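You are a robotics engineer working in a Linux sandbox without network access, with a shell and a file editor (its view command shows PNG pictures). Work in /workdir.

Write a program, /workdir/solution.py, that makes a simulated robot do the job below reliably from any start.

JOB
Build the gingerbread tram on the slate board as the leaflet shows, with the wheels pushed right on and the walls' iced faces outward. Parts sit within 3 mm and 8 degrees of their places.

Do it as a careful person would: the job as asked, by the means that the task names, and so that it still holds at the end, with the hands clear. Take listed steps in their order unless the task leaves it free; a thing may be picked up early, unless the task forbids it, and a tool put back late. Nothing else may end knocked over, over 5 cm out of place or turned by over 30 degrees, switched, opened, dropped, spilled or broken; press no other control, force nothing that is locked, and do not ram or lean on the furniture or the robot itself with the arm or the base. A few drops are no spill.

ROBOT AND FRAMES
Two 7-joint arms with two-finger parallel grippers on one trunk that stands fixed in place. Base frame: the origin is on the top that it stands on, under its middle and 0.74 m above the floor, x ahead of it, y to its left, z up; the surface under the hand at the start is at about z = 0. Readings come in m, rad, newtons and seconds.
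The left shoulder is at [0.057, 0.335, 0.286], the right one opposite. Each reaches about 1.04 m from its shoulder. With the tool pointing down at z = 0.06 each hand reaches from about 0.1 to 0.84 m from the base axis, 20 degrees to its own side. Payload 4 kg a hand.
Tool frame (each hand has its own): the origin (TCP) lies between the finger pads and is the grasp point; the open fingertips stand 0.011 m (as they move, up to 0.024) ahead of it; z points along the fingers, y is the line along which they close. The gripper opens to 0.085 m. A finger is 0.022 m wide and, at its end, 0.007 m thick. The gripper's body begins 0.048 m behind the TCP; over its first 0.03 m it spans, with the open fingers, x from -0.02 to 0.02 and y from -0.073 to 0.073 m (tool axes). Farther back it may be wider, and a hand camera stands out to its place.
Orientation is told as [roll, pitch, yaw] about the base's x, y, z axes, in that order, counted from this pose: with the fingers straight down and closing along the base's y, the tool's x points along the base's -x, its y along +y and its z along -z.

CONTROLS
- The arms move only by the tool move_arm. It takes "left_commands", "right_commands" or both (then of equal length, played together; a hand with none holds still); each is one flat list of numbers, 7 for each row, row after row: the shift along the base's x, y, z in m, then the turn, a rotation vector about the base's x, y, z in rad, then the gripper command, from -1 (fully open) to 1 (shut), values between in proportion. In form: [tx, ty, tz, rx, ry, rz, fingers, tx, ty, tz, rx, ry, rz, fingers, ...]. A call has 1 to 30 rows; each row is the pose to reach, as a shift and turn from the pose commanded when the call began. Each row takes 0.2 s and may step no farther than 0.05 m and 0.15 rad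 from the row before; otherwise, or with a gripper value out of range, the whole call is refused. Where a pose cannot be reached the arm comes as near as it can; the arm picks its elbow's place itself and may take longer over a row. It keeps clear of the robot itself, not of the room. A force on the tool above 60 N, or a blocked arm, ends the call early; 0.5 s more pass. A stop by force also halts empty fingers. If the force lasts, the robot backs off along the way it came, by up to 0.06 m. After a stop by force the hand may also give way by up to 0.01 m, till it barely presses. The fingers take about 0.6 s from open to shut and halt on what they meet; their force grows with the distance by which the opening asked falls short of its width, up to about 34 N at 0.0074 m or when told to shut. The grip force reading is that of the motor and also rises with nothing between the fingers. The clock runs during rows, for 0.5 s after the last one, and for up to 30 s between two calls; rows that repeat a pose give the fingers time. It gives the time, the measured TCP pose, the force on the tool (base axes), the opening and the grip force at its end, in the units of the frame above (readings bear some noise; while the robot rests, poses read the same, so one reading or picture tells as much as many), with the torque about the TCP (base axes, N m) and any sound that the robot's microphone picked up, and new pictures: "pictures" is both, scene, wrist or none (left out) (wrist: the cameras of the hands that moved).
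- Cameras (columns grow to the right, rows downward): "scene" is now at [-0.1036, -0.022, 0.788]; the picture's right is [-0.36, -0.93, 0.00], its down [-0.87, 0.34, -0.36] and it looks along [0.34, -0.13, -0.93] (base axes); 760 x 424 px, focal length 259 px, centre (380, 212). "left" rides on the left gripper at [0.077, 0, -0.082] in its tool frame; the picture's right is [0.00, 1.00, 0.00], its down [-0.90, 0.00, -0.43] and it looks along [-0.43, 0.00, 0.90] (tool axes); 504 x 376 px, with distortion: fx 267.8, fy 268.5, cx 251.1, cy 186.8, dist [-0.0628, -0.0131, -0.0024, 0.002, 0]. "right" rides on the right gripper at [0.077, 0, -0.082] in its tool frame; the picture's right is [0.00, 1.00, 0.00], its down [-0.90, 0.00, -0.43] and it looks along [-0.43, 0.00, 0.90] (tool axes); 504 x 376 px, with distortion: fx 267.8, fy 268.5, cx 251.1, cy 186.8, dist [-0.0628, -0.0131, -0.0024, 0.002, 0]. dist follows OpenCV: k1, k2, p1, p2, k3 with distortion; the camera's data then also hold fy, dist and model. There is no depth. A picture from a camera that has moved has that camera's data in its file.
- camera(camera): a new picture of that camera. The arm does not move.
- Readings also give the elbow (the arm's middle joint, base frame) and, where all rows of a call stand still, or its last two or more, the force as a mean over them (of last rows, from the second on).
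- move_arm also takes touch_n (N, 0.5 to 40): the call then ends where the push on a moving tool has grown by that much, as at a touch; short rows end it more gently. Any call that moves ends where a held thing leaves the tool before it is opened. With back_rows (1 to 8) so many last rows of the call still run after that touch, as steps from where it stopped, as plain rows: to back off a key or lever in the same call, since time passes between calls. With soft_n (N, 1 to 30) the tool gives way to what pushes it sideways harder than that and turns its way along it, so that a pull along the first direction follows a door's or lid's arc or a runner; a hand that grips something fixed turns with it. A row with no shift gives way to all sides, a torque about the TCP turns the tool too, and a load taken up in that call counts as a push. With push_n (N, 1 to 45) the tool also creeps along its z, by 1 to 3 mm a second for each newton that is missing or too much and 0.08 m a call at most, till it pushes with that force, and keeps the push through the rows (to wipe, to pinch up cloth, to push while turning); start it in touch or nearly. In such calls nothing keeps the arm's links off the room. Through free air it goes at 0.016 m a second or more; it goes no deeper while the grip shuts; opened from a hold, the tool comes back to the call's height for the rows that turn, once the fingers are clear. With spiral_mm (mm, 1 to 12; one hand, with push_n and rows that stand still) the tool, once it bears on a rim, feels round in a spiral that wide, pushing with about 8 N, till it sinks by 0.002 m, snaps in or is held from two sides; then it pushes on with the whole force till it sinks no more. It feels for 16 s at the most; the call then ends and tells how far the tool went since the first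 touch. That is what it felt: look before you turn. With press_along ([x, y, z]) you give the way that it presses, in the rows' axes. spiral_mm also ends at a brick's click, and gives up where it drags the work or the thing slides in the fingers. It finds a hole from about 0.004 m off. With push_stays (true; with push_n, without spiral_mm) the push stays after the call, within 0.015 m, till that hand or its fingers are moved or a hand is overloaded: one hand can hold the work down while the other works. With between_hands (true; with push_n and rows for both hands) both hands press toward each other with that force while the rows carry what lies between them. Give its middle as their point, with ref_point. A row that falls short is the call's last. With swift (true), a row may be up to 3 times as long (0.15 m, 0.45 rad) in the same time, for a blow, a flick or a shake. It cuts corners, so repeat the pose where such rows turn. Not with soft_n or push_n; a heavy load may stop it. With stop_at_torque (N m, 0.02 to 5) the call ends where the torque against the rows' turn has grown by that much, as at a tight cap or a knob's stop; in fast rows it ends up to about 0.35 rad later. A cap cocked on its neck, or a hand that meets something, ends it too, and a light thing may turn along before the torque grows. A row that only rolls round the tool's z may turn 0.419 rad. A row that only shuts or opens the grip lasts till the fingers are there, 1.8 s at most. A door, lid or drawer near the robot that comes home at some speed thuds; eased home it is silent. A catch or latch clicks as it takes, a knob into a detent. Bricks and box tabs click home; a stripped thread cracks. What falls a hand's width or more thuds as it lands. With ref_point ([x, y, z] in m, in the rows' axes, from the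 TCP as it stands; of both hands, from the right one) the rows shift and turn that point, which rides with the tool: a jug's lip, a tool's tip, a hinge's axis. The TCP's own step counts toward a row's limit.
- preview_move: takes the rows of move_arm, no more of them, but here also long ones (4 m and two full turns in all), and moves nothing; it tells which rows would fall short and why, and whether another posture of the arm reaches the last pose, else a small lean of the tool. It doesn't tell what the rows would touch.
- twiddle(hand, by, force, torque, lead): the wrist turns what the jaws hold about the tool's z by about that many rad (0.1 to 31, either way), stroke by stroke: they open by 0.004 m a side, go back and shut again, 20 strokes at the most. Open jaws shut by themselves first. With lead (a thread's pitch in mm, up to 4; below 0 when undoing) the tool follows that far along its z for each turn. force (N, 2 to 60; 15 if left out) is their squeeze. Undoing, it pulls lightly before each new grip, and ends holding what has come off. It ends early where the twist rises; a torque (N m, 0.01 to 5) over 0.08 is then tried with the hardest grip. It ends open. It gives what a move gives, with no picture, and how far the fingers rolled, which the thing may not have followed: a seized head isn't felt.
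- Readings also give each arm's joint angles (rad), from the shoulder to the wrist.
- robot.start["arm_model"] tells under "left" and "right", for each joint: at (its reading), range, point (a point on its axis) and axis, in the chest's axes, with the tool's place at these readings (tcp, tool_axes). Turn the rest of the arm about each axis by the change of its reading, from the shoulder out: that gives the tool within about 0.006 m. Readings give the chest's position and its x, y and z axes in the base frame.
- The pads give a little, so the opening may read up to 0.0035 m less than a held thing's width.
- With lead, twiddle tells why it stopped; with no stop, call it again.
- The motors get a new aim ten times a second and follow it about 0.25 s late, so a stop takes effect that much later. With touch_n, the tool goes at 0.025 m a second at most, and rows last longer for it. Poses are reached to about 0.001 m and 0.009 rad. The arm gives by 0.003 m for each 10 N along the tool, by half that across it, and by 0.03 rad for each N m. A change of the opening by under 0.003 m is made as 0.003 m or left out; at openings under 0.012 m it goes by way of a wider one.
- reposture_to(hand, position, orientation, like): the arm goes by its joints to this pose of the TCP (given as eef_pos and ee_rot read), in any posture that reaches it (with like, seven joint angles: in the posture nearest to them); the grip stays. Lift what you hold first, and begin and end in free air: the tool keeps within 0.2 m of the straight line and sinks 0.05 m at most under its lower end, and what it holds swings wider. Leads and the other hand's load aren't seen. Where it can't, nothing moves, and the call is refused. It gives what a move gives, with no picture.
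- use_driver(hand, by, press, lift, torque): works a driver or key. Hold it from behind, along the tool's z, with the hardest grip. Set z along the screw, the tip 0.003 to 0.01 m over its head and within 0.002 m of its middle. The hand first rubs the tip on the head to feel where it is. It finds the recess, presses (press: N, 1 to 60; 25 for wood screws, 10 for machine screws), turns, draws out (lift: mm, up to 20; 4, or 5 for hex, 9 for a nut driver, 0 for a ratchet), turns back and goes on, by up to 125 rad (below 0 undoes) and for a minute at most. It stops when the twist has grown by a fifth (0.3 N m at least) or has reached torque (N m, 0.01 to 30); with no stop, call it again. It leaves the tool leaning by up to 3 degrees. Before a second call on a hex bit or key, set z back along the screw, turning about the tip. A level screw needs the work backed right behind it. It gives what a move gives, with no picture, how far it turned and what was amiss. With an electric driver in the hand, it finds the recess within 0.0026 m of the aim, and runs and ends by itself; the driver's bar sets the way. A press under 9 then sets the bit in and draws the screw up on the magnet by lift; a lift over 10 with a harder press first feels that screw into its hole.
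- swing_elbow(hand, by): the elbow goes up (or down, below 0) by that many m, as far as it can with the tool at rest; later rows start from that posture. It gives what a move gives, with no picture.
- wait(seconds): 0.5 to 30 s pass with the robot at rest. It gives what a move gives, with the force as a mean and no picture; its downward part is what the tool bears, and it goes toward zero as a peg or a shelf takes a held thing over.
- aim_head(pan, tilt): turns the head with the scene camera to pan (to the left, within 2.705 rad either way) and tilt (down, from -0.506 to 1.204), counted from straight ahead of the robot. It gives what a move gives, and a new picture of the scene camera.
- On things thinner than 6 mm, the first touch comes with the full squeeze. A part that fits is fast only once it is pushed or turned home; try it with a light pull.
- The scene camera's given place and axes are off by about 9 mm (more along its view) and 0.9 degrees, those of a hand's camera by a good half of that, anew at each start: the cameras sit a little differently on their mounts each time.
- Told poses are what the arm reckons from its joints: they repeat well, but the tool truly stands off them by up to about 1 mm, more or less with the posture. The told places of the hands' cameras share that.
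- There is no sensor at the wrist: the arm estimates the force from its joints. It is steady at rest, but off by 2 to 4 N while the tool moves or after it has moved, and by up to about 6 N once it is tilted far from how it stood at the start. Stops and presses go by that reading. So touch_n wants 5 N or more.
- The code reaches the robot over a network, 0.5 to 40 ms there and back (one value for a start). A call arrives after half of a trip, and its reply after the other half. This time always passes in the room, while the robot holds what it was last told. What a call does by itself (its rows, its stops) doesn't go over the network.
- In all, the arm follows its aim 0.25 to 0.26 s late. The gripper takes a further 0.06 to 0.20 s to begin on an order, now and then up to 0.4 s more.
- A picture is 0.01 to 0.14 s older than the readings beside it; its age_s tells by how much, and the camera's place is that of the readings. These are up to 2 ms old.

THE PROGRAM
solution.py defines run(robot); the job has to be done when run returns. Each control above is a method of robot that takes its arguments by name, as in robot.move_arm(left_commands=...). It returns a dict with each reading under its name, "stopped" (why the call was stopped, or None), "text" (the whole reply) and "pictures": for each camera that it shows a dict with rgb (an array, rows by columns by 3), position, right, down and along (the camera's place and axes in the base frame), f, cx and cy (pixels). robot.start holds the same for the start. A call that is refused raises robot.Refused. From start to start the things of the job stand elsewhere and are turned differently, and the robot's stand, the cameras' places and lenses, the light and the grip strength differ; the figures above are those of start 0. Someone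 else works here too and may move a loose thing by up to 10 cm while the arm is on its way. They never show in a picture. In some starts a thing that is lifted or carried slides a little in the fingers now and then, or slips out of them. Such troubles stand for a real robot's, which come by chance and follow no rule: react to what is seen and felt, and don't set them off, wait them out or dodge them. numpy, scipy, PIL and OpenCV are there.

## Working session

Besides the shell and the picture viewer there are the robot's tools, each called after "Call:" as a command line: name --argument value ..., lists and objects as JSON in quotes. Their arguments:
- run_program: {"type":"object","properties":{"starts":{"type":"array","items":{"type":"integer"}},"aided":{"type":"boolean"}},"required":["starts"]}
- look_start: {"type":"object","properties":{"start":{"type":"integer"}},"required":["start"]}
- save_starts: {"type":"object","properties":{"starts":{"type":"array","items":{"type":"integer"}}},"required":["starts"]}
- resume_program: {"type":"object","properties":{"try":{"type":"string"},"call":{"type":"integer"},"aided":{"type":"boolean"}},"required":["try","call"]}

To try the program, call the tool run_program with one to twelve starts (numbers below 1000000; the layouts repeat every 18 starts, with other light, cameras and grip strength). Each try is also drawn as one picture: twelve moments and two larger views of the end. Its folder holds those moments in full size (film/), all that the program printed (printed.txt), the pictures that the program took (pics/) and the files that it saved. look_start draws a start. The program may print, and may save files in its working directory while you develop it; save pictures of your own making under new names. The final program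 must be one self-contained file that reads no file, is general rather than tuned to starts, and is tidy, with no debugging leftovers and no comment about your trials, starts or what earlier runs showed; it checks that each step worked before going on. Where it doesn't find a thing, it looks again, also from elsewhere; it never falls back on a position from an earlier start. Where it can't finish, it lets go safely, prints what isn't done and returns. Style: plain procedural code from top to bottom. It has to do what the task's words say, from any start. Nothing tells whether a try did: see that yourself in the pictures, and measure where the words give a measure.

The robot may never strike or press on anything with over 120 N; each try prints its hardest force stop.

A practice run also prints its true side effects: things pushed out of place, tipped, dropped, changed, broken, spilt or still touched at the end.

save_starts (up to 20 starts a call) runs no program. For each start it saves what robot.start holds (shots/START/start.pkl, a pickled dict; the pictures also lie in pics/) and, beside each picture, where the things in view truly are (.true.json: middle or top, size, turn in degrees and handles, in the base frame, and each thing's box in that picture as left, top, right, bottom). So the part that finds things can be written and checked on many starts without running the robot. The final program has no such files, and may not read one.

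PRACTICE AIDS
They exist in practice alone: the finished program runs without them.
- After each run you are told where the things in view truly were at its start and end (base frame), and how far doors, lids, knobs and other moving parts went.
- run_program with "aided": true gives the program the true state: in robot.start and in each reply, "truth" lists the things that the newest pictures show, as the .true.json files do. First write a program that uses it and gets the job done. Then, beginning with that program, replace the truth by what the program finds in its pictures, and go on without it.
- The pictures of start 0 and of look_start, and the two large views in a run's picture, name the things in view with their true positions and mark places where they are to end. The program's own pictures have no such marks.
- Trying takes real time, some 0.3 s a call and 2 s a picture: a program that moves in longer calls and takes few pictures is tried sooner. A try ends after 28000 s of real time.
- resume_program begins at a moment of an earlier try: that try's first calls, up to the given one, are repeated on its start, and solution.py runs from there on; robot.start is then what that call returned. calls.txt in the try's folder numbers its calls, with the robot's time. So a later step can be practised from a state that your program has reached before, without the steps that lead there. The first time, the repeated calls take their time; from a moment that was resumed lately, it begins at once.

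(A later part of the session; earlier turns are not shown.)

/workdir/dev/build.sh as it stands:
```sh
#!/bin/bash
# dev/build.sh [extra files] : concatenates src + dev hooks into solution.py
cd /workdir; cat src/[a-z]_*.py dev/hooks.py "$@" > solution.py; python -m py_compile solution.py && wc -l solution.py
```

```bash
cd /workdir && cat src/d_move.py src/e_world.py
```

```text
# ---------------------------------------------------------------- the arms

HANDS = ('left', 'right')
SIDE = {'left': 1, 'right': -1}
UP = np.array([0.0, 0.0, 1.0])
TRAVEL_HEIGHT = 0.27
FULLY_OPEN = 0.085
NOW = {}
AIM = {}
OPENING = {hand: FULLY_OPEN for hand in HANDS}
MOUNT = {camera: np.eye(4) for camera in (*HANDS, 'scene')}


class Trouble(Exception):
    """A step has not worked."""


def call(control, **arguments):
    try:
        NOW.update(getattr(NOW['robot'], control)(**arguments))
    except NOW['robot'].Refused as refusal:
        raise Trouble(str(refusal))
    return NOW.get('stopped')


def other(hand):
    return HANDS[hand == 'left']


def tool(hand):
    roll, pitch, yaw = NOW[hand + '_ee_rot']
    return frame(*NOW[hand + '_eef_pos'], yaw, pitch, roll) @ DOWN


def shifted(pose, shift):
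    return frame(*shift) @ pose


def way_between(start, goal):
    """Shift and rotation vector from one pose to another, in the base's axes."""
    return np.r_[goal[:3, 3] - start[:3, 3], Rotation.from_matrix(goal[:3, :3] @ start[:3, :3].T).as_rotvec()]


def arm_at(hand, joints):
    """The places of the joints and the pose of the tool at these joint angles."""
    arm = NOW['arm_model'][hand]
    pose, points = frame(*NOW['chest position']), []
    for angle, rest, point, axis in zip(joints, arm['at'], arm['point'], arm['axis']):
        turn = nudge([0, 0, 0, *np.multiply(axis, angle - rest)])
        turn[:3, 3] = point - turn[:3, :3] @ point
        points.append(place(pose, point))
        pose = pose @ turn
    end = frame(*arm['tcp'])
    end[:3, :3] = np.transpose(arm['tool_axes'])
    return np.array(points), pose @ end


def posture(hand, goal):
    """Joint angles for a tool pose, elbow up and away from the joints' ends, and how awkward they are (over 1: no use)."""
    arm = NOW['arm_model'][hand]
    limits = np.transpose(arm['range']) + np.outer(BOTH, [0.2, 0.1, 0.2, 0.07, 0.2, 0.1, 0.25])
    x, y = goal[:2, 3] - 0.3 * goal[:2, 2] - arm['point'][0][:2]
    bearing = SIDE[hand] * np.arctan2(y, x)
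    seed = [-bearing, 0.6, 0, 1.6, 0, 0.9, wrap(np.pi + bearing - SIDE[hand] * yaw_of(goal @ DOWN))]

    def faults(joints):
        return np.r_[way_between(arm_at(hand, joints)[1], goal) * ([400] * 3 + [150] * 3), 0.4 * joints[[2, 4]]]

    best = least_squares(faults, np.clip(seed, limits[0] + 0.01, limits[1] - 0.01), bounds=limits, max_nfev=25, ftol=1e-3)
    points = arm_at(hand, best.x)[0]
    links = np.vstack([np.linspace(points[3], points[5], 12), np.linspace(points[5], goal[:3, 3] - 0.08 * goal[:3, 2], 8)])
    return best.x, norm(best.fun) + max(0, 0.13 - norm(links[:, :2] + np.outer(links[:, 2], [0.08, 0])).min()) * 40


def rows_through(hand, goals, step):
    """Rows from the commanded pose straight through the goals, with one more to come to rest."""
    ways = [np.zeros(6)]
    for goal in goals:
        way = way_between(AIM[hand], goal)
        count = max(norm((way - ways[-1])[:3]) / step, norm((way - ways[-1])[3:]) / 0.13)
        ways += list(np.linspace(ways[-1], way, int(min(count, 28 // len(goals) - 1)) + 2)[1:])
    fingers = 1 - 2 * OPENING[hand] / FULLY_OPEN
    return {hand + '_commands': [float(value) for way in ways[1:] + ways[-1:] for value in (*way, fingers)]}


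def move(hand, *goals, step=0.04, **options):
    """Moves the tool and keeps track of the commanded pose. Gives the reason for a stop, if any."""
    start, line = AIM[hand], (goals[-1] - AIM[hand])[:3, 3]
    stopped = call('move_arm', **rows_through(hand, goals, step), **options)
    AIM[hand] = goals[-1]
    if stopped and 'touch_n' in options:
        AIM[hand] = shifted(goals[-1], line * ((tool(hand) - start)[:3, 3] @ line / (line @ line) - 1))
    if 'push_n' in options or norm((tool(hand) - AIM[hand])[:3, 3]) > (3 * MM if stopped else 15 * MM):
        AIM[hand] = tool(hand)
    return stopped


def go(hand, *goals, **options):
    """A move through free air that has to arrive."""
    for _ in range(2):
        stopped = move(hand, *goals, **options)
        left = way_between(tool(hand), goals[-1])
        if stopped:
            raise Trouble(stopped)
        if norm(left[:3]) < 2 * MM and norm(left[3:]) < 0.025:
            return
        NOTE('short', left / MM)
        AIM[hand], goals = tool(hand), goals[-1:]
    raise Trouble('a pose was not reached')


def set_fingers(hand, opening):
    OPENING[hand] = np.clip(opening, 0, FULLY_OPEN)
    move(hand, AIM[hand])
    return NOW[hand + '_grip_width']


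def holding(hand):
    """Whether something keeps the fingers wider than they were asked to be."""
    return NOW[hand + '_grip_width'] > OPENING[hand] + 1 * MM


def raised(pose, height):
    return shifted(pose, UP * max(height - pose[2, 3], 0))


def above(pose, height):
    return shifted(pose, UP * height)


def behind(pose, distance, aside=0.0):
    """The tool pose drawn back along the fingers, and moved along the line on which they close."""
    return pose @ frame(y=aside, z=-distance)


def tilt(pose):
    return np.arccos(np.clip(-pose[2, 2], -1, 1))


def swing(hand, goal):
    """Goes up, and by the joints over to above the goal."""
    if tool(hand)[2, 3] < TRAVEL_HEIGHT - 0.02:
        move(hand, raised(AIM[hand], TRAVEL_HEIGHT))
    high = raised(goal, TRAVEL_HEIGHT)
    stopped = call('reposture_to', hand=hand, position=high[:3, 3].tolist(), like=posture(hand, goal)[0].tolist(),
                   orientation=Rotation.from_matrix((high @ DOWN)[:3, :3]).as_euler('xyz').tolist())
    AIM[hand] = tool(hand) if stopped else high
    if stopped:
        raise Trouble(stopped)


def park(hand):
    spot = frame(0.25, SIDE[hand] * 0.6, 0.36, -SIDE[hand] * 1.2) @ DOWN
    if norm(tool(hand)[:3, 3] - spot[:3, 3]) > 0.03:
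        swing(hand, spot)


def travel(hand, goal, *later):
    """Takes the hand to the goal, in a posture from which it can go on to the later poses."""
    park(other(hand))
    swing(hand, goal)
    call('preview_move', **rows_through(hand, (goal, *later), 0.1))
    if 'fall short' in NOW['text']:
        raise Trouble(NOW['text'])
    if goal[2, 3] < TRAVEL_HEIGHT:
        go(hand, goal)


# ---------------------------------------------------------------- where things are

NOWHERE = frame(9.0)
HALF_TURN = at(yaw=180)
TABLE_QUARTERS = [(0.4, 0.2), (0.4, -0.2), (0.15, 0.15), (0.15, -0.15)]
SOLID, POSE, CARRIER = {}, {}, {}
for stand, (stand_solid, contents) in STANDING.items():
    SOLID.update({stand: stand_solid, **{name: solid for name, (solid, _) in contents.items()}})
    POSE.update({stand: NOWHERE, **{name: NOWHERE @ own for name, (_, own) in contents.items()}})
    CARRIER.update({name: stand for name in contents})

# How far a fit may stray from its guess: three shifts, then three turns.
ROUGHLY = [15 * MM, 15 * MM, 3 * MM, 0.008, 0.008, 0.15]
ON_TABLE = [3 * MM, 3 * MM, 1.5 * MM, 0.004, 0.004, 0.03]
SLIGHTLY = [0.6 * MM] * 3 + [0.003, 0.003, 0.004]
SHOVED = [4 * MM, 4 * MM, 0.4 * MM, 0.002, 0.002, 0.03]
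SEATED = [1 * MM, 1 * MM, 0.5 * MM, 0.02, 0.02, 0.02]
TUMBLED = [10 * MM] * 3 + [0.2] * 3


def lost(name):
    return POSE[name][0, 3] > NOWHERE[0, 3] / 2


def load_of(carrier):
    return [name for name in CARRIER if CARRIER[name] == carrier]


def group(name):
    """The thing that stands on the table with this one in it, followed by all that it carries."""
    root = CARRIER.get(name, name)
    return [root] + load_of(root)


def as_rigid(names):
    return [(SOLID[name], inv(POSE[names[0]]) @ POSE[name]) for name in names]


def all_but(names):
    return [(SOLID[name], POSE[name]) for name in POSE if name not in names and CARRIER.get(name) not in HANDS]


def put(names, pose):
    """Notes that the first of these things is at this pose, and the others with it."""
    change = pose @ inv(POSE[names[0]])
    POSE.update({name: change @ POSE[name] for name in names})


def clearance(pose, opening, bodies, load=()):
    """The least gap between the hand and its load, taken as a heap of balls, and the bodies, the robot or the table."""
    gap, tip = opening / 2 / MM, fingertip_lead(opening) / MM
    balls = [(x, s * (gap + r), tip - back, r) for s in BOTH for back, r in ((4, 4), (12, 6), (22, 7), (32, 7))
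             for x in (r - 11, 0, 11 - r)]
    balls += [(x, s * (gap + y), tip - 0.5, 0.5) for s in BOTH for x in (-10.5, 10.5) for y in (0.5, 6.5)]
    balls += [(0, s * y, z, r) for s in BOTH for y, z, r in ((gap + 16, tip - 48, 16), (52, -66, 22), (18, -68, 20))]
    balls += [(0, 0, -115, 48), (0, 0, -175, 48), (80, 0, -88, 25), (55, 0, -100, 22)]
    balls = np.array(balls + [(*corner / MM, 5) for name in load for corner in corners([(SOLID[name], POSE[name])])]) * MM
    centres = place(pose, balls[:, :3])
    gaps = list(centres[:, 2] - balls[:, 3])
    for solid, body_pose in [*bodies, (ROBOT_POSTS, np.eye(4))]:
        own = place(inv(body_pose), centres)
        near = norm(own - own.clip(solid['low'], solid['high'])) < balls[:, 3] + 0.01
        for p, (centre, radius) in itertools.product(solid['prisms'], zip(own[near], balls[near, 3])):
            u, v, w = centre[p['axes']]
            beside = min(cv2.pointPolygonTest(p['start'].astype(np.float32), (u, v), True), 0)
            gaps.append(np.hypot(beside, w - np.clip(w, p['low'][2], p['high'][2])) - radius)
    return min(gaps)


def awkwardness(hand, pose):
    """How hard it is for the hand to come down to this pose (over 1: no use)."""
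    return max(posture(hand, p)[1] for p in (pose, raised(pose, TRAVEL_HEIGHT)))


def lookouts(hand, pose, distance, asides):
    """Those of the poses behind and beside this one that the hand can take."""
    poses = [behind(pose, distance, aside) for aside in asides]
    return [p for p in poses if clearance(p, FULLY_OPEN, all_but([]), load_of(hand)) > 0.003
            and awkwardness(hand, p) < 1] or [behind(pose, distance)]


def look(hand):
    """A picture from the hand's camera, in which the fingers and what they hold are known to be in the way."""
    call('camera', camera=hand)
    view = make_view(NOW['pictures'][hand], MOUNT[hand])
    view['hand'], view['tool'] = hand, tool(hand)
    view['hidden'] = [(SOLID[name], tool(h) @ POSE[name]) for h in HANDS for name in load_of(h)]
    view['hidden'] += [(gripper(NOW[h + '_grip_width']), tool(h)) for h in HANDS] + [(WRIST, tool(other(hand)))]
    return view


def looking_at(point, yaw, height, lean):
    """The upright tool pose whose camera is at this height and sees the point at this angle from straight down."""
    return frame(*point[:2], 0, yaw) @ frame(0.077 - height * np.tan(lean), 0, height - 0.082) @ DOWN


def look_down_at(point, height=0.38):
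    """A picture of a point on the table from above, with the hand that gets there most easily."""
    options = []
    for hand, yaw in itertools.product(HANDS, np.radians(np.arange(-135, 181, 45))):
        goal = looking_at(point, yaw, height, 0.3)
        cost = awkwardness(hand, goal) + 0.1 * abs(yaw) - SIDE[hand] * point[1] + len(load_of(hand))
        options.append((cost + 9 * (clearance(goal, FULLY_OPEN, all_but([]), load_of(hand)) < 0.01), hand, goal))
    _, hand, goal = min(options, key=lambda option: option[0])
    travel(hand, goal)
    return look(hand)


def fit(views, names, spread, reaches=(4, 2, 2), guess=None):
    """Fits the pose of these things as one. The spread counts along level axes."""
    guess = POSE[names[0]] if guess is None else guess
    level = frame(*guess[:3, 3], yaw_of(guess))
    found = refine(views, moved(as_rigid(names), inv(level) @ guess), level, spread, all_but(names), reaches)
    return dict(found, pose=found['pose'] @ inv(level) @ guess)


def merit(found):
    return found['count'] * found['share']


def shows(views, names, pose):
    """Whether the colours in the pictures bear out that these things are at this pose."""
    share = favour(views, moved(as_rigid(names), pose), [], all_but(names))
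    NOTE('  shows', names[0], share)
    return share > 0.6


def spot(view, names, last, radius):
    """Finds things that were at the last pose, and may have been shifted and turned since. Gives their fit, or None."""
    best = fit([view], names, ROUGHLY, (8, 4, 2, 2), last)
    if best['share'] < 0.7 or best['count'] < 15:
        attitude = frame(*-last[:2, 3]) @ last
        rest = dict(view, hidden=view['hidden'] + all_but(names))
        for _, pose in search(rest, moved(as_rigid(names), attitude), last[:2, 3], radius, np.radians(range(-90, 90, 10)))[:4]:
            best = max(best, fit([view], names, ROUGHLY, (10, 6, 3, 2), pose @ attitude), key=merit)
    NOTE('  spot', names[0], as_six(inv(last) @ best['pose']) / MM, best['share'], best['count'])
    return best if best['share'] > 0.5 and best['count'] >= 10 and shows([view], names, best['pose']) else None


def set_right(view, board_as_seen):
    """The view with its camera moved so that it shows the board where the board is known to be."""
    change = POSE['board'] @ inv(board_as_seen)
    return dict(view, camera=change @ view['camera'], hidden=moved(view['hidden'], change))


def look_from_head():
    """A picture of the whole table, set right by the board once that is known."""
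    for hand in HANDS:
        park(hand)
    call('aim_head', pan=0.0, tilt=1.08)
    view = make_view(NOW['pictures']['scene'], np.eye(4))
    found = None if lost('board') else spot(view, group('board'), POSE['board'], 0.04)
    return set_right(view, found['pose']) if found else view


def new_views(points, seen):
    """A new picture of each of these points that a hand can get to."""
    for point in points:
        try:
            seen.append(look_down_at(point))
        except Trouble as trouble:
            print(f'No picture from there: {trouble}')
            continue
        yield seen[-1]


def close_views(points, seen):
    """The two nearest pictures by the hands that show these points; then a new one."""
    clear = [view for view in seen if 'tool' in view and within(view, project(view, points)).all()
             and np.isinf(cast(view['hidden'], view['camera'][:3, 3], points - view['camera'][:3, 3])[0]).all()]
    yield from sorted(clear, key=lambda view: norm(view['camera'][:3, 3] - points.mean(0)))[:2]
    yield from new_views([points.mean(0)], seen)


def overviews(seen):
    """Pictures of the table to search in: the head's, then the hands'. The head's is kept first among the seen ones."""
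    if not seen:
        seen.append(look_from_head())
    yield seen[0]
    yield from new_views(TABLE_QUARTERS, seen)


def find(name, seen):
    """Searches the whole table for a thing that stands on it, and makes sure of it with a hand's camera."""
    names = group(name)
    put(names, NOWHERE)
    two_faced = 'wall' in name or name == 'board' and len(names) > 1
    yaws = np.radians(range(-30, 31, 6) if name == 'leaflet' else range(0, 360 if two_faced else 180, 12))
    for overview in overviews(seen):
        for score, guess in search_table(dict(overview, hidden=overview['hidden'] + all_but(names)), as_rigid(names), yaws):
            NOTE('guess', name, float(score), guess[:2, 3] / MM)
            for view in [overview] if name == 'leaflet' else close_views(corners(moved(as_rigid(names), guess)), seen):
                fits = [spot(view, names, guess @ turn, 0.05) for turn in (np.eye(4), HALF_TURN)[:1 + two_faced]]
                best = max(filter(None, fits), key=merit, default=None)
                if best and best['share'] > 0.65:
                    put(names, best['pose'])
                    return
    raise Trouble(f'the {name} is nowhere to be seen')


def look_twice(point, height):
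    """Two pictures of a point from above, taken some way apart."""
    first = look_down_at(point, height)
    hand = first['hand']
    go(hand, lookouts(hand, AIM[hand], 0, np.multiply(height, (0.35, -0.35)))[0])
    return [first, look(hand)]


def fit_fallen(views, name, point):
    """Tries the part in every attitude around this point, and fits the likeliest ones. Gives the best fit, or None."""
    solid, scene = SOLID[name], dict(views[0], hidden=views[0]['hidden'] + all_but([name]))
    size, guesses = norm(solid['high'] - solid['low']), []
    for pitch in range(-90, 91, 30):
        for roll in np.linspace(0, 360, 1 if abs(pitch) == 90 else 8 if abs(pitch) == 60 else 12, endpoint=False):
            attitude = frame(z=point[2]) @ at(pitch=pitch, roll=roll) @ frame(*-(solid['low'] + solid['high']) / 2)
            attitude = above(attitude, max(-corners([(solid, attitude)])[:, 2].min(), 0))
            best = search(scene, [(solid, attitude)], point, size / 3, np.radians(range(0, 360, 15)))[:2]
            guesses += [(score, pose @ attitude) for score, pose in best]
    fits = [fit(views, [name], TUMBLED, (10, 6, 3), guess) for _, guess in sorted(guesses, key=lambda guess: -guess[0])[:30]]
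    fits = [fit(views, [name], TUMBLED, (4, 2, 2), found['pose']) for found in sorted(fits, key=merit)[-8:]]
    best = max(fits, key=merit, default=None)
    NOTE('fallen', name, point / MM, [(round(f['share'], 2), f['count']) for f in sorted(fits, key=merit)[::-1]], best and as_six(best['pose']) / MM)
    return best if best and best['share'] > 0.5 and best['count'] >= 20 and shows(views, [name], best['pose']) else None


def find_fallen(name, near):
    """Searches for a part that may lie anywhere and anyhow, beginning near this point."""
    for centre in [near, *TABLE_QUARTERS]:
        try:
            for point in strays(look_twice(centre, 0.38), SOLID[name], centre, all_but([name])):
                views = look_twice(point, point[2] + 0.24)
                for closer in strays(views, SOLID[name], point, all_but([name]))[:1]:
                    found = fit_fallen(views, name, closer)
                    if found:
                        POSE[name] = found['pose']
                        SHOW(name + ' fallen', views)
                        return
                SHOW(name + ' nothing', views)
        except Trouble as trouble:
            print(f'No picture from there: {trouble}')
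    raise Trouble(f'the {name} is nowhere to be seen')


def calibrate(hand):
    """Learns how the hand's camera sits on its mount from pictures of the board, taken from several sides."""
    views, edges = [], []
    for yaw, height, lean, aside in ((-1.5, 0.36, 0.25, 0), (-0.1, 0.26, 0.4, 0.1), (1.3, 0.26, 0.25, 0), (-2.9, 0.26, 0.4, -0.1)):
        centred = looking_at(POSE['board'][:3, 3], SIDE[hand] * yaw, height, lean)
        travel(hand, lookouts(hand, centred, 0, (SIDE[hand] * aside, -SIDE[hand] * aside))[0])
        view = look(hand)
        found = spot(view, ['board'], POSE['board'], 0.12)
        if found is None:
            raise Trouble('the board is not where it was seen')
        found = fit([view], ['board'], [5 * MM] * 3 + [0.03] * 3, guess=found['pose'])
        views.append(view)
        edges.append(match_edges(view, BOARD, found['pose'], view['hidden'], 2))
        POSE['board'] = frame(*found['pose'][:2, 3], 0, yaw_of(found['pose']))

    def errors(x):
        return np.concatenate([misfit(view, found, POSE['board'] @ nudge(x[6:]), view['told'] @ nudge(x[:6]))
                               for view, found in zip(views, edges)])

    x, spread = np.zeros(12), np.array([6 * MM] * 3 + [0.012] * 3 + [20 * MM, 20 * MM, 0.02 * MM, 0.001, 0.001, 0.1])
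    for tolerance in (20, 1.5):
        x, _ = solve(errors, np.concatenate([found['weight'] for found in edges]), x, spread, tolerance)
    NOTE('calibrate', hand, x / MM, np.median(np.abs(errors(x))), len(errors(x)))
    if np.mean(np.abs(errors(x)) < 1.5) < 0.85:
        raise Trouble('the pictures of the board disagree')
    MOUNT[hand] = nudge(x[:6])
    POSE['board'] = POSE['board'] @ nudge(x[6:])
    return [dict(view, camera=view['told'] @ MOUNT[hand]) for view in views]


def survey():
    """Sets both hands' cameras right and finds the things on the table."""
    seen, waiting = [], list(HANDS)
    for _ in range(6):
        try:
            if lost('board'):
                find('board', [])
            while waiting:
                seen += calibrate(waiting[0])
                waiting.pop(0)
            seen.insert(0, look_from_head())
            break
        except Trouble as trouble:
            print(f'Looking again: {trouble}')
            POSE['board'] = NOWHERE
    else:
        raise Trouble('the cameras could not be set right')
    for name in list(STANDING)[1:]:
        try:
            find(name, seen)
        except Trouble as trouble:
            print(f'Left for later: {trouble}')
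    SHOW('survey', seen)
```

```bash
cd /workdir && sed -n 1,260p src/f_build.py
```

```text
# ---------------------------------------------------------------- choosing a grip

# 'in': how far from home the part first touches the tram and where it has caught (mm), and the push that it needs (N).
# 'ends': how far its openings lie from its middle (mm).
# 'holds', best first: the point between the pads, the axis along which they close, the part's width there, and how far
# the fingertips may go beyond the point (mm).
KINDS = {
    'wheel': {'in': (15, 7, 11), 'ends': 0, 'holds': [((0, 8.3, 0), 'x', 28, 12)]},
    'floor': {'in': (13, 7.5, 20), 'ends': 32,
              'holds': [((0, 0, 17), 'x', 40, 6), ((0, 0, 5), 'y', 54, 8), ((0, 0, 17), 'y', 24, 6)]},
    'end wall': {'in': (14, 6, 12), 'ends': 0, 'holds': [((0, 0, 44), 'x', 74, 7), ((0, 0, 56), 'y', 6, 9)]},
    'side wall': {'in': (60, 22, 12), 'ends': 70,
                  'holds': [((0, 0, 52), 'y', 6, 13), ((45, 0, 30), 'z', 60, 7), ((-45, 0, 30), 'z', 60, 7)]},
    'roof': {'in': (16, 8, 12), 'ends': 70,
             'holds': [((0, 0, 13), 'y', 30, 6), ((45, 0, 3), 'y', 56, 8), ((-45, 0, 3), 'y', 56, 8)]},
    'sign': {'in': (10, 2, 11), 'ends': 0,
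             'holds': [((0, 0, 9), 'x', 34, 8), ((0, 0, 9), 'y', 15, 8), ((0, 0, 9), 'z', 18, 8)]},
    'pantograph': {'in': (13, 5, 11), 'ends': 0, 'holds': [((0, 0, 24), 'y', 6, 10), ((0, 0, 19), 'x', 50, 7)]}}
CLOSING = {'x': at(yaw=90), 'y': at(), 'z': at(roll=90)}

# Guesses at a slide in the fingers (mm down, degrees of swing), and shifts (mm) for a part that has missed its opening.
SLIDES = [(0, 0), (4, 0), (2, 7), (2, -7), (9, 0), (2, 15), (2, -15), (8, 10), (8, -10), (-5, 0), (2, 25), (2, -25)]
PECKS = [(0, 0), (0, 0), (1.2, 0), (-1.2, 0), (0, 1.1), (0, -1.1), (2.3, 0), (-2.3, 0)]

# The leaflet's steps: the part, its place on the board, and the parts that take it.
STEPS = [*[(f'wheel {k + 1}', at(x, y, 31.4, 0 if y > 0 else 180), ['board'])
           for k, (x, y) in enumerate(rectangle(64, 39.4))],
         ('floor', at(0, 0, 46), ['board']),
         ('end wall 1', at(70, 0, 56, -90), ['floor']), ('end wall 2', at(-70, 0, 56, 90), ['floor']),
         ('side wall 1', at(0, 23, 56), ['end wall 1', 'end wall 2']),
         ('side wall 2', at(0, -23, 56, 180), ['end wall 1', 'end wall 2']),
         ('roof', at(0, 0, 116), ['end wall 1', 'end wall 2', 'side wall 1', 'side wall 2']),
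         ('sign 1', at(70, 0, 122, -90), ['roof', 'end wall 1']), ('sign 2', at(-70, 0, 122, 90), ['roof', 'end wall 2']),
         ('pantograph', at(0, 0, 136), ['roof'])]
PLACE = {'board': np.eye(4), **{name: pose for name, pose, _ in STEPS}}
SUPPORTS = {name: supports for name, _, supports in STEPS}


def kind(name):
    return name.rstrip(' 1234')


def alike_turns(name):
    """The turns that leave the part as it looks."""
    if kind(name) == 'wheel':
        return [at(yaw=yaw, pitch=spin) for yaw in (0, 180) for spin in range(0, 360, 45)]
    return [np.eye(4)] if 'wall' in name else [np.eye(4), HALF_TURN]


def grips(name, hand):
    """Every way for the hand to hold the part. It is cheaper with the camera on the side of the outer face."""
    for (rank, (centre, axis, width, depth)), (k, turn), lean, flip in itertools.product(
            enumerate(KINDS[kind(name)]['holds']), enumerate(alike_turns(name)), range(0, 360, 15), (0, 180)):
        hold = at(*centre) @ CLOSING[axis] @ at(pitch=lean) @ at(yaw=flip) @ DOWN
        yield {'key': (hand, rank, k, lean, flip), 'hand': hand, 'turn': turn, 'width': width * MM, 'depth': depth * MM,
               'hold': behind(hold, fingertip_lead(width * MM) - depth * MM),
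               'opening': min((width + (10 if kind(name) == 'wheel' else 16)) * MM, FULLY_OPEN),
               'cost': 0.5 * rank + 0.8 * max(-hold[1, 0], 0)}


def cleared(name, grip, obstacles=()):
    """The grip made just shallow enough to touch nothing but the part at each of its stations, with its whole cost."""
    def gap(back, openings, own):
        return min(clearance(behind(pose @ grip['hold'], back), opening, [*all_but([name]), *obstacles, (SOLID[name], pose @ own)])
                   for pose in grip['stations'] for opening in openings)

    back, openings = grip['depth'], (grip['width'] + 2 * MM, grip['opening'])
    if gap(back, openings, np.eye(4)) < 0.7 * MM:
        return dict(grip, cost=np.inf)
    for step in (8 * MM, 4 * MM, 2 * MM, 1 * MM, 0.5 * MM):
        if back - step > -0.1 * MM and gap(back - step, openings, np.eye(4)) >= 0.7 * MM:
            back -= step
    hold = behind(grip['hold'], back)
    cost = grip['cost'] + 0.6 * (back / grip['depth']) ** 2 + 100 * max(0.004 - gap(back + 0.004, openings[1:], NOWHERE), 0)
    cost += 2 * sum(awkwardness(grip['hand'], pose @ hold) for pose in grip['stations'][bool(obstacles):])
    return dict(grip, hold=hold, cost=cost)


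def cheapest(options, judge):
    """The best of the options. The judge adds the cost that takes long to work out, while an option can still win."""
    best = {'cost': 7}
    for option in sorted(options, key=lambda option: option['cost']):
        if option['cost'] < best['cost']:
            best = min(best, judge(option), key=lambda option: option['cost'])
    if 'hand' not in best:
        raise Trouble('there is no way to take hold of it')
    NOTE('grip', best.get('key'), best['cost'], len(best.get('stations', [])), 'hold' in best and best['hold'][:3, 3] / MM)
    return best


def choose_grip(name, tried):
    """The best hand and hold for the part as it lies: one that also reaches its place, or else one to pass it on from."""
    options, end = [], POSE['board'] @ PLACE[name]
    for grip in itertools.chain(*(grips(name, hand) for hand in HANDS)):
        start = POSE[name] @ grip['turn']
        leans = tilt(start @ grip['hold']), tilt(end @ grip['hold'])
        cost = grip['cost'] + 1.5 * leans[0] + 0.5 * abs(start[1, 3] - SIDE[grip['hand']] * 0.3) + 0.4 * tried.count(grip['key'])
        if leans[0] < 0.9:
            options.append(dict(grip, cost=cost + 2.5, stations=[start]))
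        if leans[0] < 0.9 and leans[1] < 0.6:
            options.append(dict(grip, cost=cost + 1.5 * leans[1], stations=[start, end]))
    return cheapest(options, lambda grip: cleared(name, grip))


# ---------------------------------------------------------------- taking a part

def outer_lookout(hand, pose, name):
    """Behind the pose and to its side, if possible on the side of the part's outer face."""
    aside = 0.06 * np.sign(pose[:3, 1] @ POSE[name][:3, 1] + 0.5)
    return lookouts(hand, pose, 0.08, (aside, -aside))[0]


def lose(name):
    CARRIER.pop(name, None)
    POSE[name] = NOWHERE


def close_on(name, grip, pose):
    """Brings the open fingers round the part, which is at this pose, and closes them gently."""
    hand, goal = grip['hand'], pose @ grip['hold']
    move(hand, goal, step=0.005, touch_n=10)
    if norm((tool(hand) - goal)[:3, 3]) > 3 * MM:
        raise Trouble(f'the fingers have met something on their way to the {name}')
    width = set_fingers(hand, max(grip['width'] - 5 * MM, grip['width'] / 2))
    NOTE('width', width / MM, NOW[hand + '_finger_force'], NOW[hand + '_ft_force'])
    if not holding(hand) or width > grip['width'] + 2 * MM:
        raise Trouble(f'the fingers have missed the {name}')
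    POSE[name], CARRIER[name] = inv(tool(hand)) @ pose, hand


def pick(name, grip):
    hand, hold, names = grip['hand'], grip['turn'] @ grip['hold'], group(name)
    planned = POSE[name] @ hold
    OPENING[hand] = grip['opening']
    travel(hand, outer_lookout(hand, planned, name), planned)
    views = [look(hand)]
    found = spot(views[0], names, POSE[names[0]], 0.13)
    if found is None:
        SHOW(name + ' unseen', views)
        put(names, NOWHERE)
        raise Trouble(f'the {names[0]} is not where it was seen')
    put(names, found['pose'])
    change = way_between(planned, POSE[name] @ hold)
    if norm(change[:3]) > 10 * MM or norm(change[3:]) > 0.15:
        raise Trouble(f'the {names[0]} has been moved')
    turned = POSE[name] @ HALF_TURN
    if 'wall' in name and favour(views, [(SOLID[name], turned)], [(SOLID[name], POSE[name])], all_but([name])) > 0.5:
        POSE[name] = turned
        raise Trouble(f'the {name} has its iced face the other way')

    hover = fingertip_lead(grip['opening']) + 8 * MM - corners([(SOLID[name], inv(hold))])[:, 2].min()
    go(hand, behind(POSE[name] @ hold, max(hover, 0.07)), behind(POSE[name] @ hold, hover))
    views.append(look(hand))
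    put(names, fit(views, names, ON_TABLE)['pose'])
    found = fit(views, [name], SEATED)
    NOTE('part', name, as_six(inv(POSE[name]) @ found['pose']) / MM, found['share'], found['count'], 'z', POSE[names[0]][2, 3] / MM)
    if found['share'] < 0.5:
        SHOW(name + ' unclear', views)
        lose(name)
        raise Trouble(f'the {name} is not as expected')
    POSE[name] = found['pose']
    SHOW(name + ' pick', views)

    grip['from'] = POSE[name] @ grip['turn']
    go(hand, behind(POSE[name] @ hold, hover))
    close_on(name, grip, grip['from'])
    go(hand, above(AIM[hand], 0.025), step=0.004)


def release(hand):
    """Opens the fingers a little and draws them back from whatever they held."""
    for name in load_of(hand):
        POSE[name] = tool(hand) @ POSE[name] if holding(hand) else NOWHERE
        del CARRIER[name]
    set_fingers(hand, max(NOW[hand + '_grip_width'] + 9 * MM, 15 * MM))
    move(hand, behind(AIM[hand], 0.05), step=0.015)


def choose_meeting(name, giver, grip):
    """Poses high over the table in which the giver can hold the part out and the other hand can take this grip."""
    def judge(option):
        poses = (giver, option['give']), (grip['hand'], option['take'])
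        if min(clearance(pose, FULLY_OPEN, all_but([]), load_of(hand)) for hand, pose in poses) < 0.01:
            return dict(option, cost=np.inf)
        return dict(option, cost=option['cost'] + sum(posture(hand, behind(pose, back))[1] for hand, pose in poses for back in (0, 0.12)))

    options = []
    for heading, lean, spin in itertools.product((60, 90, 120), (60, 90), range(0, 360, 45)):
        give = frame(0.38, 0, 0.29) @ at(yaw=SIDE[giver] * heading) @ at(pitch=lean) @ at(yaw=spin) @ DOWN
        take = give @ POSE[name] @ grip['turn'] @ grip['hold']
        options.append({'hand': giver, 'give': give, 'take': take, 'cost': tilt(take)})
    best = cheapest(options, judge)
    return best['give'], best['take']


def hand_over(name, old):
    """Passes the part to the other hand, in a grip that suits its place. Gives that grip."""
    giver, taker = old['hand'], other(old['hand'])
    move(giver, raised(AIM[giver], TRAVEL_HEIGHT))
    follow(name, giver, [look(giver)])
    open_air, end = frame(1, 0, 1), POSE['board'] @ PLACE[name]
    giving_hand = [(solid, open_air) for solid in (gripper(old['width']), gripper(old['opening']), WRIST)]
    options = [dict(grip, cost=grip['cost'] + 3 * tilt(end @ grip['hold']), stations=[open_air @ POSE[name] @ grip['turn'], end])
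               for grip in grips(name, taker) if tilt(end @ grip['hold']) < 0.6]
    grip = cheapest(options, lambda grip: cleared(name, grip, giving_hand))
    give, take = choose_meeting(name, giver, grip)

    OPENING[taker] = grip['opening']
    swing(giver, behind(give, 0.12))
    swing(taker, behind(take, 0.12))
    go(giver, give)
    go(taker, behind(take, 0.05))
    SHOW(name + ' meet', [look(taker), look(giver)])
    try:
        close_on(name, grip, tool(giver) @ POSE[name] @ grip['turn'])
    except Trouble:
        release(taker)
        raise
    set_fingers(giver, old['opening'])
    move(giver, behind(give, 0.12), step=0.015)
    bottom = corners([(SOLID[name], old['from'])])[:, 2].min()
    grip['from'] = frame(*old['from'][:2, 3], bottom - SOLID[name]['low'][2], yaw_of(end))
    return grip


def thin(hand):
    """Whether the hand holds a flat part by its faces, so that its own camera sees only the edge."""
    return NOW[hand + '_grip_width'] < 9 * MM


def look_across(hand):
    """A picture of the hand's load over the tram, taken from the side by the other hand, if it can get there."""
    watcher, centre = other(hand), tool(hand)
    if norm((tool(watcher) - centre)[:3, 3]) > 0.3:
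        options = []
        for yaw in -SIDE[watcher] * np.radians(range(40, 141, 20)):
            pose = raised(frame(*centre[:3, 3], yaw) @ frame(-0.16, 0, 0.12, pitch=-0.35) @ DOWN, TRAVEL_HEIGHT)
            if clearance(pose, FULLY_OPEN, all_but([])) > 0.01:
                options.append((posture(watcher, pose)[1] + 2 * abs(pose[:3, 1] @ centre[:3, 1]) ** 2, pose))
        for _, pose in sorted(options, key=lambda option: option[0])[:3]:
            OPENING[watcher] = FULLY_OPEN
            try:
                swing(watcher, pose)
                break
            except Trouble as trouble:
                print(f'No picture from there: {trouble}')
        else:
            return []
    view = look(watcher)
    found = fit([view], group('board'), ON_TABLE, (6, 3, 2, 2))
    NOTE('across', as_six(inv(POSE['board']) @ found['pose']) / MM, found['share'], found['count'])
    return [set_right(view, found['pose'])] if found['share'] > 0.5 else []


def follow(name, hand, views):
    """Fits the part's pose in the fingers, where it may have slid or swung. False if it can't be made out."""
    if not holding(hand):
        raise Trouble(f'the {name} has slipped out of the fingers')
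```

```bash
cd /workdir && sed -n 260,490p src/f_build.py; cat dev/hooks.py; cat dev/x5.py; cat dev/off.py dev/crop.py
```

```text
        raise Trouble(f'the {name} has slipped out of the fingers')
    pads, part = views[0]['tool'], [(SOLID[name], POSE[name])]
    bare = [dict(view, hidden=[body for body in view['hidden'] if body[0] is not SOLID[name]]) for view in views]
    steady = refine(bare, part, pads, [0.6 * MM, 1.2 * MM, 0.6 * MM, 0.004, 0.01, 0.004], all_but([]), (4, 2, 2))
    best, least = steady, 1.15 * merit(steady)
    for depth, pitch in SLIDES[:0 if thin(hand) and len(views) == 1 else None]:
        if best['share'] > (0.9 if (depth, pitch) in SLIDES[:4] else 0.65):
            break
        slid = refine(bare, part, pads @ at(z=depth, pitch=pitch), [2.5 * MM, 0.7 * MM, 3 * MM, 0.004, 0.08, 0.004], all_but([]), (9, 4, 2, 2))
        if merit(slid) > max(least, merit(best)) and slid['share'] > 0.5:
            best = slid
    NOTE('held' if best is steady else 'SLID', name, as_six(inv(pads) @ best['pose']) / MM, best['share'], best['count'], steady['share'], len(views))
    POSE[name] = inv(pads) @ best['pose'] @ POSE[name]
    return best['share'] > 0.45 or thin(hand) and len(views) == 1


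# ---------------------------------------------------------------- setting a part in

def way_out(name):
    """The direction in which the part would come off the tram."""
    return POSE['board'][:3, :3] @ PLACE[name][:3, 1 if kind(name) == 'wheel' else 2]


def look_at_place(name, hand, clear):
    """Carries the part over the tram and takes pictures from both sides of its place."""
    tram = group('board')
    for _ in range(3):
        if lost('board'):
            find('board', [])
        board = POSE['board']
        home = board @ PLACE[name] @ inv(POSE[name])
        poses = lookouts(hand, shifted(home, way_out(name) * clear), 0.05, (0.085, -0.085))
        travel(hand, *poses, home)
        views = [look(hand)]
        follow(name, hand, views)
        found = spot(views[0], tram, board, 0.13)
        put(tram, found['pose'] if found else NOWHERE)
        if norm(corners([(BOARD, board)]) - corners([(BOARD, POSE['board'])])).max() < 15 * MM:
            for pose in poses[1:]:
                go(hand, pose)
                views.append(look(hand))
            put(tram, fit(views, tram, ON_TABLE)['pose'])
            return [set_right(view, fit([view], tram, SLIGHTLY, (2, 2))['pose']) for view in views]
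        SHOW(name + ' no board', views)
    raise Trouble('the board does not stay in sight')


def judge_place(name, views):
    """Where the part belongs, judged by the parts that take it."""
    supports = SUPPORTS[name]
    near = fit(views, supports, [0.5 * MM] * 3 + [0.004, 0.004, 0.008], (2, 2))
    NOTE('place', POSE['board'][:3, 3] / MM, as_six(inv(POSE[supports[0]]) @ near['pose']) / MM, near['share'], near['count'])
    return near['pose'] @ inv(PLACE[supports[0]]) @ PLACE[name]


def look_closely(name, hand, earlier):
    """Measures the tram and the part in the fingers anew. Gives the part's place, or None if either is unclear."""
    view, before = look(hand), POSE['board']
    found = fit([view], group('board'), SHOVED, (12, 6, 3, 2))
    if found['share'] < 0.5:
        SHOW(name + ' lost tram', [view])
        return None
    put(group('board'), found['pose'])
    earlier[:] = [set_right(old, before) for old in earlier]
    views = [view] + (look_across(hand) if thin(hand) else [])
    clear = follow(name, hand, views)
    SHOW(name + ' place', views)
    return judge_place(name, earlier + [view]) if clear else None


def line_up(hand, goal, tip, out):
    """The arm stops anywhere within its dead band, so it comes in anew till the part's tip is right over its place."""
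    for k in range(5):
        off = place(goal, tip) - place(tool(hand), tip)
        if k and norm(np.cross(off, out)) < (0.22 + 0.05 * k) * MM:
            break
        aim = shifted(goal, place(goal, tip) - goal[:3, 3] - tool(hand)[:3, :3] @ tip) if k else goal
        go(hand, shifted(aim, (2 * out + 1.5 * np.array([np.cos(2.4 * k), np.sin(2.4 * k), 0]) + UP) * MM), aim)


def at_distance(hand, home, out, distance):
    """The commanded pose, moved along the way out till it is so far from home."""
    return shifted(AIM[hand], out * (distance - (AIM[hand] - home)[:3, 3] @ out))


def push(hand, home, out, distance, force):
    """Pushes gently along the way in till the part is so far from home, or bears. Gives the distance that is left."""
    move(hand, at_distance(hand, home, out, distance), step=0.001, touch_n=force)
    NOTE('pushed', POSE['board'][:3, :3].T @ (tool(hand) - home)[:3, 3] / MM, NOW[hand + '_ft_force'])
    return (tool(hand) - home)[:3, 3] @ out


def has_caught(name, pose, goal):
    """Whether the part, at this pose, has entered at both its ends and stands straight."""
    ends = np.outer(BOTH, [KINDS[kind(name)]['ends'] * MM, 0, 0])
    off, out = place(pose, ends) - place(goal, ends), way_out(name)
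    NOTE('caught', name, off @ out / MM, norm(np.cross(off, out)) / MM, norm(way_between(goal, pose)[3:]))
    return (max(off @ out) < (KINDS[kind(name)]['in'][1] + 3.7) * MM and norm(np.cross(off, out)).max() < 4 * MM
            and norm(way_between(goal, pose)[3:]) < 0.12)


def insert(name, hand):
    """Starts the part into its opening, makes sure by sight that it has caught, and pushes it home."""
    touch, catch, force = np.multiply(KINDS[kind(name)]['in'], (MM, MM, 1))
    earlier = look_at_place(name, hand, touch + 5 * MM)
    entry = above(shifted(judge_place(name, earlier) @ inv(POSE[name]), way_out(name) * (touch + 4 * MM)), 4 * MM)
    go(hand, above(entry, 0.03), entry)
    for along, across in PECKS:
        goal = look_closely(name, hand, earlier)
        if goal is None:
            raise Trouble(f'the {name} and its place are not both to be seen')
        home, out = goal @ inv(POSE[name]), way_out(name)
        home = shifted(home, (along * np.cross(out, home[:3, 1]) + across * home[:3, 1]) * MM)
        tip = place(POSE[name], [0, 0, 0 if kind(name) == 'wheel' else SOLID[name]['low'][2]])
        line_up(hand, shifted(home, out * (touch + 3 * MM)), tip, out)
        push(hand, home, out, catch, 9)
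        goal = look_closely(name, hand, earlier)
        if goal is not None and has_caught(name, tool(hand) @ POSE[name], goal):
            if push(hand, goal @ inv(POSE[name]), out, -2.5 * MM, force) < 4 * MM:
                return
        go(hand, at_distance(hand, home, out, touch + 6 * MM), step=0.004)
    raise Trouble(f'the {name} does not go in')


def check(name, hand):
    """Makes sure by sight that the part sits in its place."""
    park(other(hand))
    POSE[name], CARRIER[name] = POSE['board'] @ PLACE[name], 'board'
    go(hand, outer_lookout(hand, behind(AIM[hand], -0.05), name))
    views = [look(hand)]
    put(group('board'), fit(views, group('board')[:-1], ON_TABLE)['pose'])
    POSE[name] = POSE['board'] @ PLACE[name]
    spread = [0.7 * MM, 3 * MM, 0.7 * MM] if kind(name) == 'wheel' else [0.7 * MM, 0.7 * MM, 3 * MM]
    found = fit(views, [name], spread + [0.03] * 3, (8, 4, 2))
    off = as_six(inv(POSE[name]) @ found['pose'])
    there = found['share'] > 0.3 and shows(views, [name], found['pose'])
    NOTE('CHECK', name, off / MM, found['share'], found['count'], there)
    SHOW(name + ' check', views)
    if not there or np.abs(off[:3]).max() > 3 * MM or norm(off[3:]) > 0.08:
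        POSE[name] = found['pose'] if there else NOWHERE
        del CARRIER[name]
        raise Trouble(f'the {name} does not sit in its place')


# ---------------------------------------------------------------- the job

def put_back(name, grip):
    """Sets the part down where it was taken."""
    hand, goal = grip['hand'], grip['from'] @ inv(POSE[name])
    travel(hand, above(goal, 0.03))
    move(hand, above(goal, -2 * MM), step=0.002, touch_n=8)
    release(hand)


def locate(name, near):
    """Finds the part again: with its holder, or on its own."""
    if name in CARRIER:
        find(CARRIER[name], [])
        return
    find_fallen(name, near)
    if kind(name) == 'wheel':
        POSE[name] = POSE[name] @ frame(pitch=np.arctan2(POSE[name][2, 0], POSE[name][2, 2]))


def build(name):
    """Sets one part in, and begins again from whatever state a mishap leaves."""
    grip, tried, near = None, [], POSE['board'][:3, 3]
    for _ in range(10):
        try:
            if grip and not (load_of(grip['hand']) and holding(grip['hand'])):
                release(grip['hand'])
            elif grip and tried[-3:] == [grip['key']] * 3:
                put_back(name, grip)
            if CARRIER.get(name) not in HANDS:
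                grip = None
                if lost(name):
                    locate(name, near)
                grip = choose_grip(name, tried)
                pick(name, grip)
            if len(grip['stations']) == 1:
                grip = hand_over(name, grip)
            insert(name, grip['hand'])
            release(grip['hand'])
            check(name, grip['hand'])
            return
        except Trouble as trouble:
            print(f'Trying the {name} again: {trouble}')
            NOTE('TROUBLE', name, trouble)
            if grip:
                SHOW(name + ' trouble', [look(grip['hand'])])
                tried.append(grip['key'])
                near = tool(grip['hand'])[:3, 3]
            else:
                put(group(name), NOWHERE)
    if CARRIER.get(name) in HANDS:
        put_back(name, grip)
    raise Trouble(f'the {name} could not be set in')


def finish():
    """Takes the hands out of the way and tells what is left to do."""
    for hand in HANDS:
        try:
            if load_of(hand):
                move(hand, above(AIM[hand], -AIM[hand][2, 3]), step=0.015, touch_n=8)
                release(hand)
            park(hand)
        except Trouble as trouble:
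            print(f'The {hand} hand stays where it is: {trouble}')
    missing = [name for name, _, _ in STEPS if CARRIER.get(name) != 'board']
    print('Not done: ' + ', '.join(missing) if missing else 'The tram is built.')


def run(robot):
    NOW.update(robot.start, robot=robot)
    AIM.update({hand: tool(hand) for hand in HANDS})
    try:
        survey()
        for name, _, _ in STEPS:
            build(name)
    except Trouble as trouble:
        print(f'Stopping: {trouble}')
    finish()


# ---- dev hooks
import time, pickle
np.set_printoptions(precision=2, suppress=True, linewidth=200)
_T0 = time.time(); _N = [0]
def NOTE(*a):
    print('[%d %.0f/%.0f]' % (_N[0], NOW.get('clock', 0), time.time() - _T0), *[('%.3f' % x if isinstance(x, float) else x) for x in a], flush=True, file=open('log.txt', 'a'))
_call = call
def call(control, **k):
    _N[0] += 1
    return _call(control, **k)
_mv = make_view
def make_view(picture, mount):
    v = _mv(picture, mount); v['raw'] = picture['rgb']; v['n'] = _N[0]
    h = min(HANDS, key=lambda h: norm(tool(h)[:3, 3] - v['told'][:3, 3])); v['hand'] = h; v['width'] = NOW[h + '_grip_width']; v['tools'] = {k: (tool(k), NOW[k + '_grip_width']) for k in HANDS}
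    return v
def overlay(v, bodies, sc=2):
    im = cv2.resize(v['raw'][:, :, ::-1].copy(), None, fx=sc, fy=sc, interpolation=cv2.INTER_CUBIC)
    eye = v['camera'][:3, 3]
    for solid, pose in bodies:
        pts = place(pose, solid['edges'][::2, 0]); px = project(v, pts); ok = within(v, px)
        if not ok.any(): continue
        pts, px = pts[ok], px[ok]
        d = cast([*bodies, *[b for b in v['hidden'] if b[0]['prisms'][0]['paint'] == 10]], eye, pts - eye)[0]
        for x, y in ((px + 0.5) * sc - 0.5)[(1 - d) * norm(pts - eye) < 0.0006]: im[int(round(y)):int(round(y)) + 1 + (sc > 3), int(round(x)):int(round(x)) + 1 + (sc > 3)] = (255, 255, 0)
    return im[::-1, ::-1]
def SHOW(label, views):
    ims = [cv2.resize(overlay(v, all_but([]) + [(SOLID[n], tool(CARRIER[n]) @ POSE[n]) for n in POSE if CARRIER.get(n) in HANDS]), (1008, 752)) for v in views]
    cv2.imwrite('s%03d_%s.jpg' % (_N[0], label.replace(' ', '_')), np.hstack(ims), [cv2.IMWRITE_JPEG_QUALITY, 92])
    names = {id(s): n for n, s in SOLID.items()}
    pickle.dump({'views': [{k: x for k, x in v.items() if k not in ('rgb', 'shares', 'hidden', 'fingers')} for v in views], 'POSE': dict(POSE), 'CARRIER': dict(CARRIER), 'MOUNT': dict(MOUNT), 'OPENING': dict(OPENING),
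                 'NOW': {k: x for k, x in NOW.items() if k not in ('robot', 'pictures')}}, open('s%03d_%s.pkl' % (_N[0], label.replace(' ', '_')), 'wb'))
def restore(robot, f):
    d = pickle.load(open('/workdir/runs/' + f, 'rb'))
    NOW.update(d['NOW']); NOW.update(robot.start, robot=robot); POSE.update(d['POSE']); CARRIER.update(d['CARRIER']); MOUNT.update(d['MOUNT'])
    for h in HANDS: OPENING[h] = 0 if load_of(h) else NOW[h + '_grip_width']
    OPENING.update(d.get('OPENING', {})); AIM.update({h: tool(h) for h in HANDS})
    return d

def run(robot):
    restore(robot, '024_start40/s055_survey.pkl')
    plan = [('wheel 1', (0.50, 0.16), 0.27), ('wheel 2', (0.38, 0.0), 0.13), ('wheel 3', (0.28, -0.1), 0.12), ('sign 1', (0.28, 0.1), 0.27), ('sign 2', (0.26, -0.03), 0.15), ('pantograph', (0.33, 0.45), 0.27),
            ('end wall 1', (0.5, 0.25), 0.27), ('side wall 1', (0.4, -0.45), 0.27), ('roof', (0.53, -0.1), 0.27), ('floor', (0.25, -0.12), 0.27)]
    for name, xy, z in plan:
        try:
            grip = choose_grip(name, [])
            pick(name, grip); hand = grip['hand']
            goal = AIM[hand].copy(); goal[:3, 3] = *xy, z
            travel(hand, goal)
            set_fingers(hand, NOW[hand + '_grip_width'] + 5 * MM)
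            NOTE(name, NOW['text'][-300:])
            del CARRIER[name]; POSE[name] = NOWHERE
            SHOW(name + ' dropped', [look(hand)])
        except Trouble as t:
            NOTE('TROUBLE', name, t)
    SHOW('all', [look_from_head()])
    for t in NOW['truth']: NOTE(t)
import glob,sys
exec(open('/workdir/solution.py').read())
def NOTE(*a): print(*[('%.3f' % x if isinstance(x, float) else x) for x in a])
def SHOW(*a): pass
def load(pat):
    d=pickle.load(open(sorted(glob.glob('/workdir/runs/'+pat+'*.pkl'))[0],'rb'))
    for D,k in((POSE,'POSE'),(CARRIER,'CARRIER'),(MOUNT,'MOUNT'),(NOW,'NOW'),(OPENING,'OPENING')): D.clear(); D.update(d.get(k,{}))
    for v in d['views']:
        v['rgb']=white_balanced(v['raw']); v['hidden']=[]
        if 'tool' in v:
            fix=v['camera']@inv(v['told']@MOUNT[v['hand']])
            T=v['tools']
            v['hidden']=[(SOLID[n],fix@T[h][0]@POSE[n]) for h in HANDS for n in load_of(h)]+[(gripper(T[h][1]),fix@T[h][0]) for h in HANDS]+[(WRIST,fix@T[other(v['hand'])][0])]
    return d['views']
def zoom(v,bodies,box,sc=5):
    """turned picture, box in turned 1x px"""
    im=overlay(v,bodies,sc); x0,y0,x1,y1=[t*sc for t in box]; return im[y0:y1,x0:x1]
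def mont(ims,out='/workdir/tmp/a.png',cols=1):
    H=max(i.shape[0] for i in ims);W=max(i.shape[1] for i in ims)
    ims=[cv2.copyMakeBorder(np.ascontiguousarray(i),0,H-i.shape[0],0,W-i.shape[1],0) for i in ims]
    while len(ims)%cols: ims.append(np.zeros_like(ims[0]))
    cv2.imwrite(out,np.vstack([np.hstack(ims[i:i+cols]) for i in range(0,len(ims),cols)]))
import sys,cv2,numpy as np
# crop.py out scale file:k:x0,y0,x1,y1 ...   (k-th view of a SHOW strip; box in 1x pixels of the turned picture)
ims=[]
for a in sys.argv[3:]:
    f,k,b=a.split(':'); im=cv2.imread(f); k=int(k); x0,y0,x1,y1=[2*int(t) for t in b.split(',')] if b else (0,0,1008,752)
    im=im[y0:y1,1008*k+x0:1008*k+x1]; s=float(sys.argv[2]); ims.append(cv2.resize(im,None,fx=s,fy=s,interpolation=cv2.INTER_AREA))
H=max(i.shape[0] for i in ims); cv2.imwrite(sys.argv[1],np.hstack([cv2.copyMakeBorder(i,0,H-i.shape[0],0,4,0) for i in ims]))
```

```bash
cd /workdir && dev/build.sh
```

```text
1521 solution.py
```

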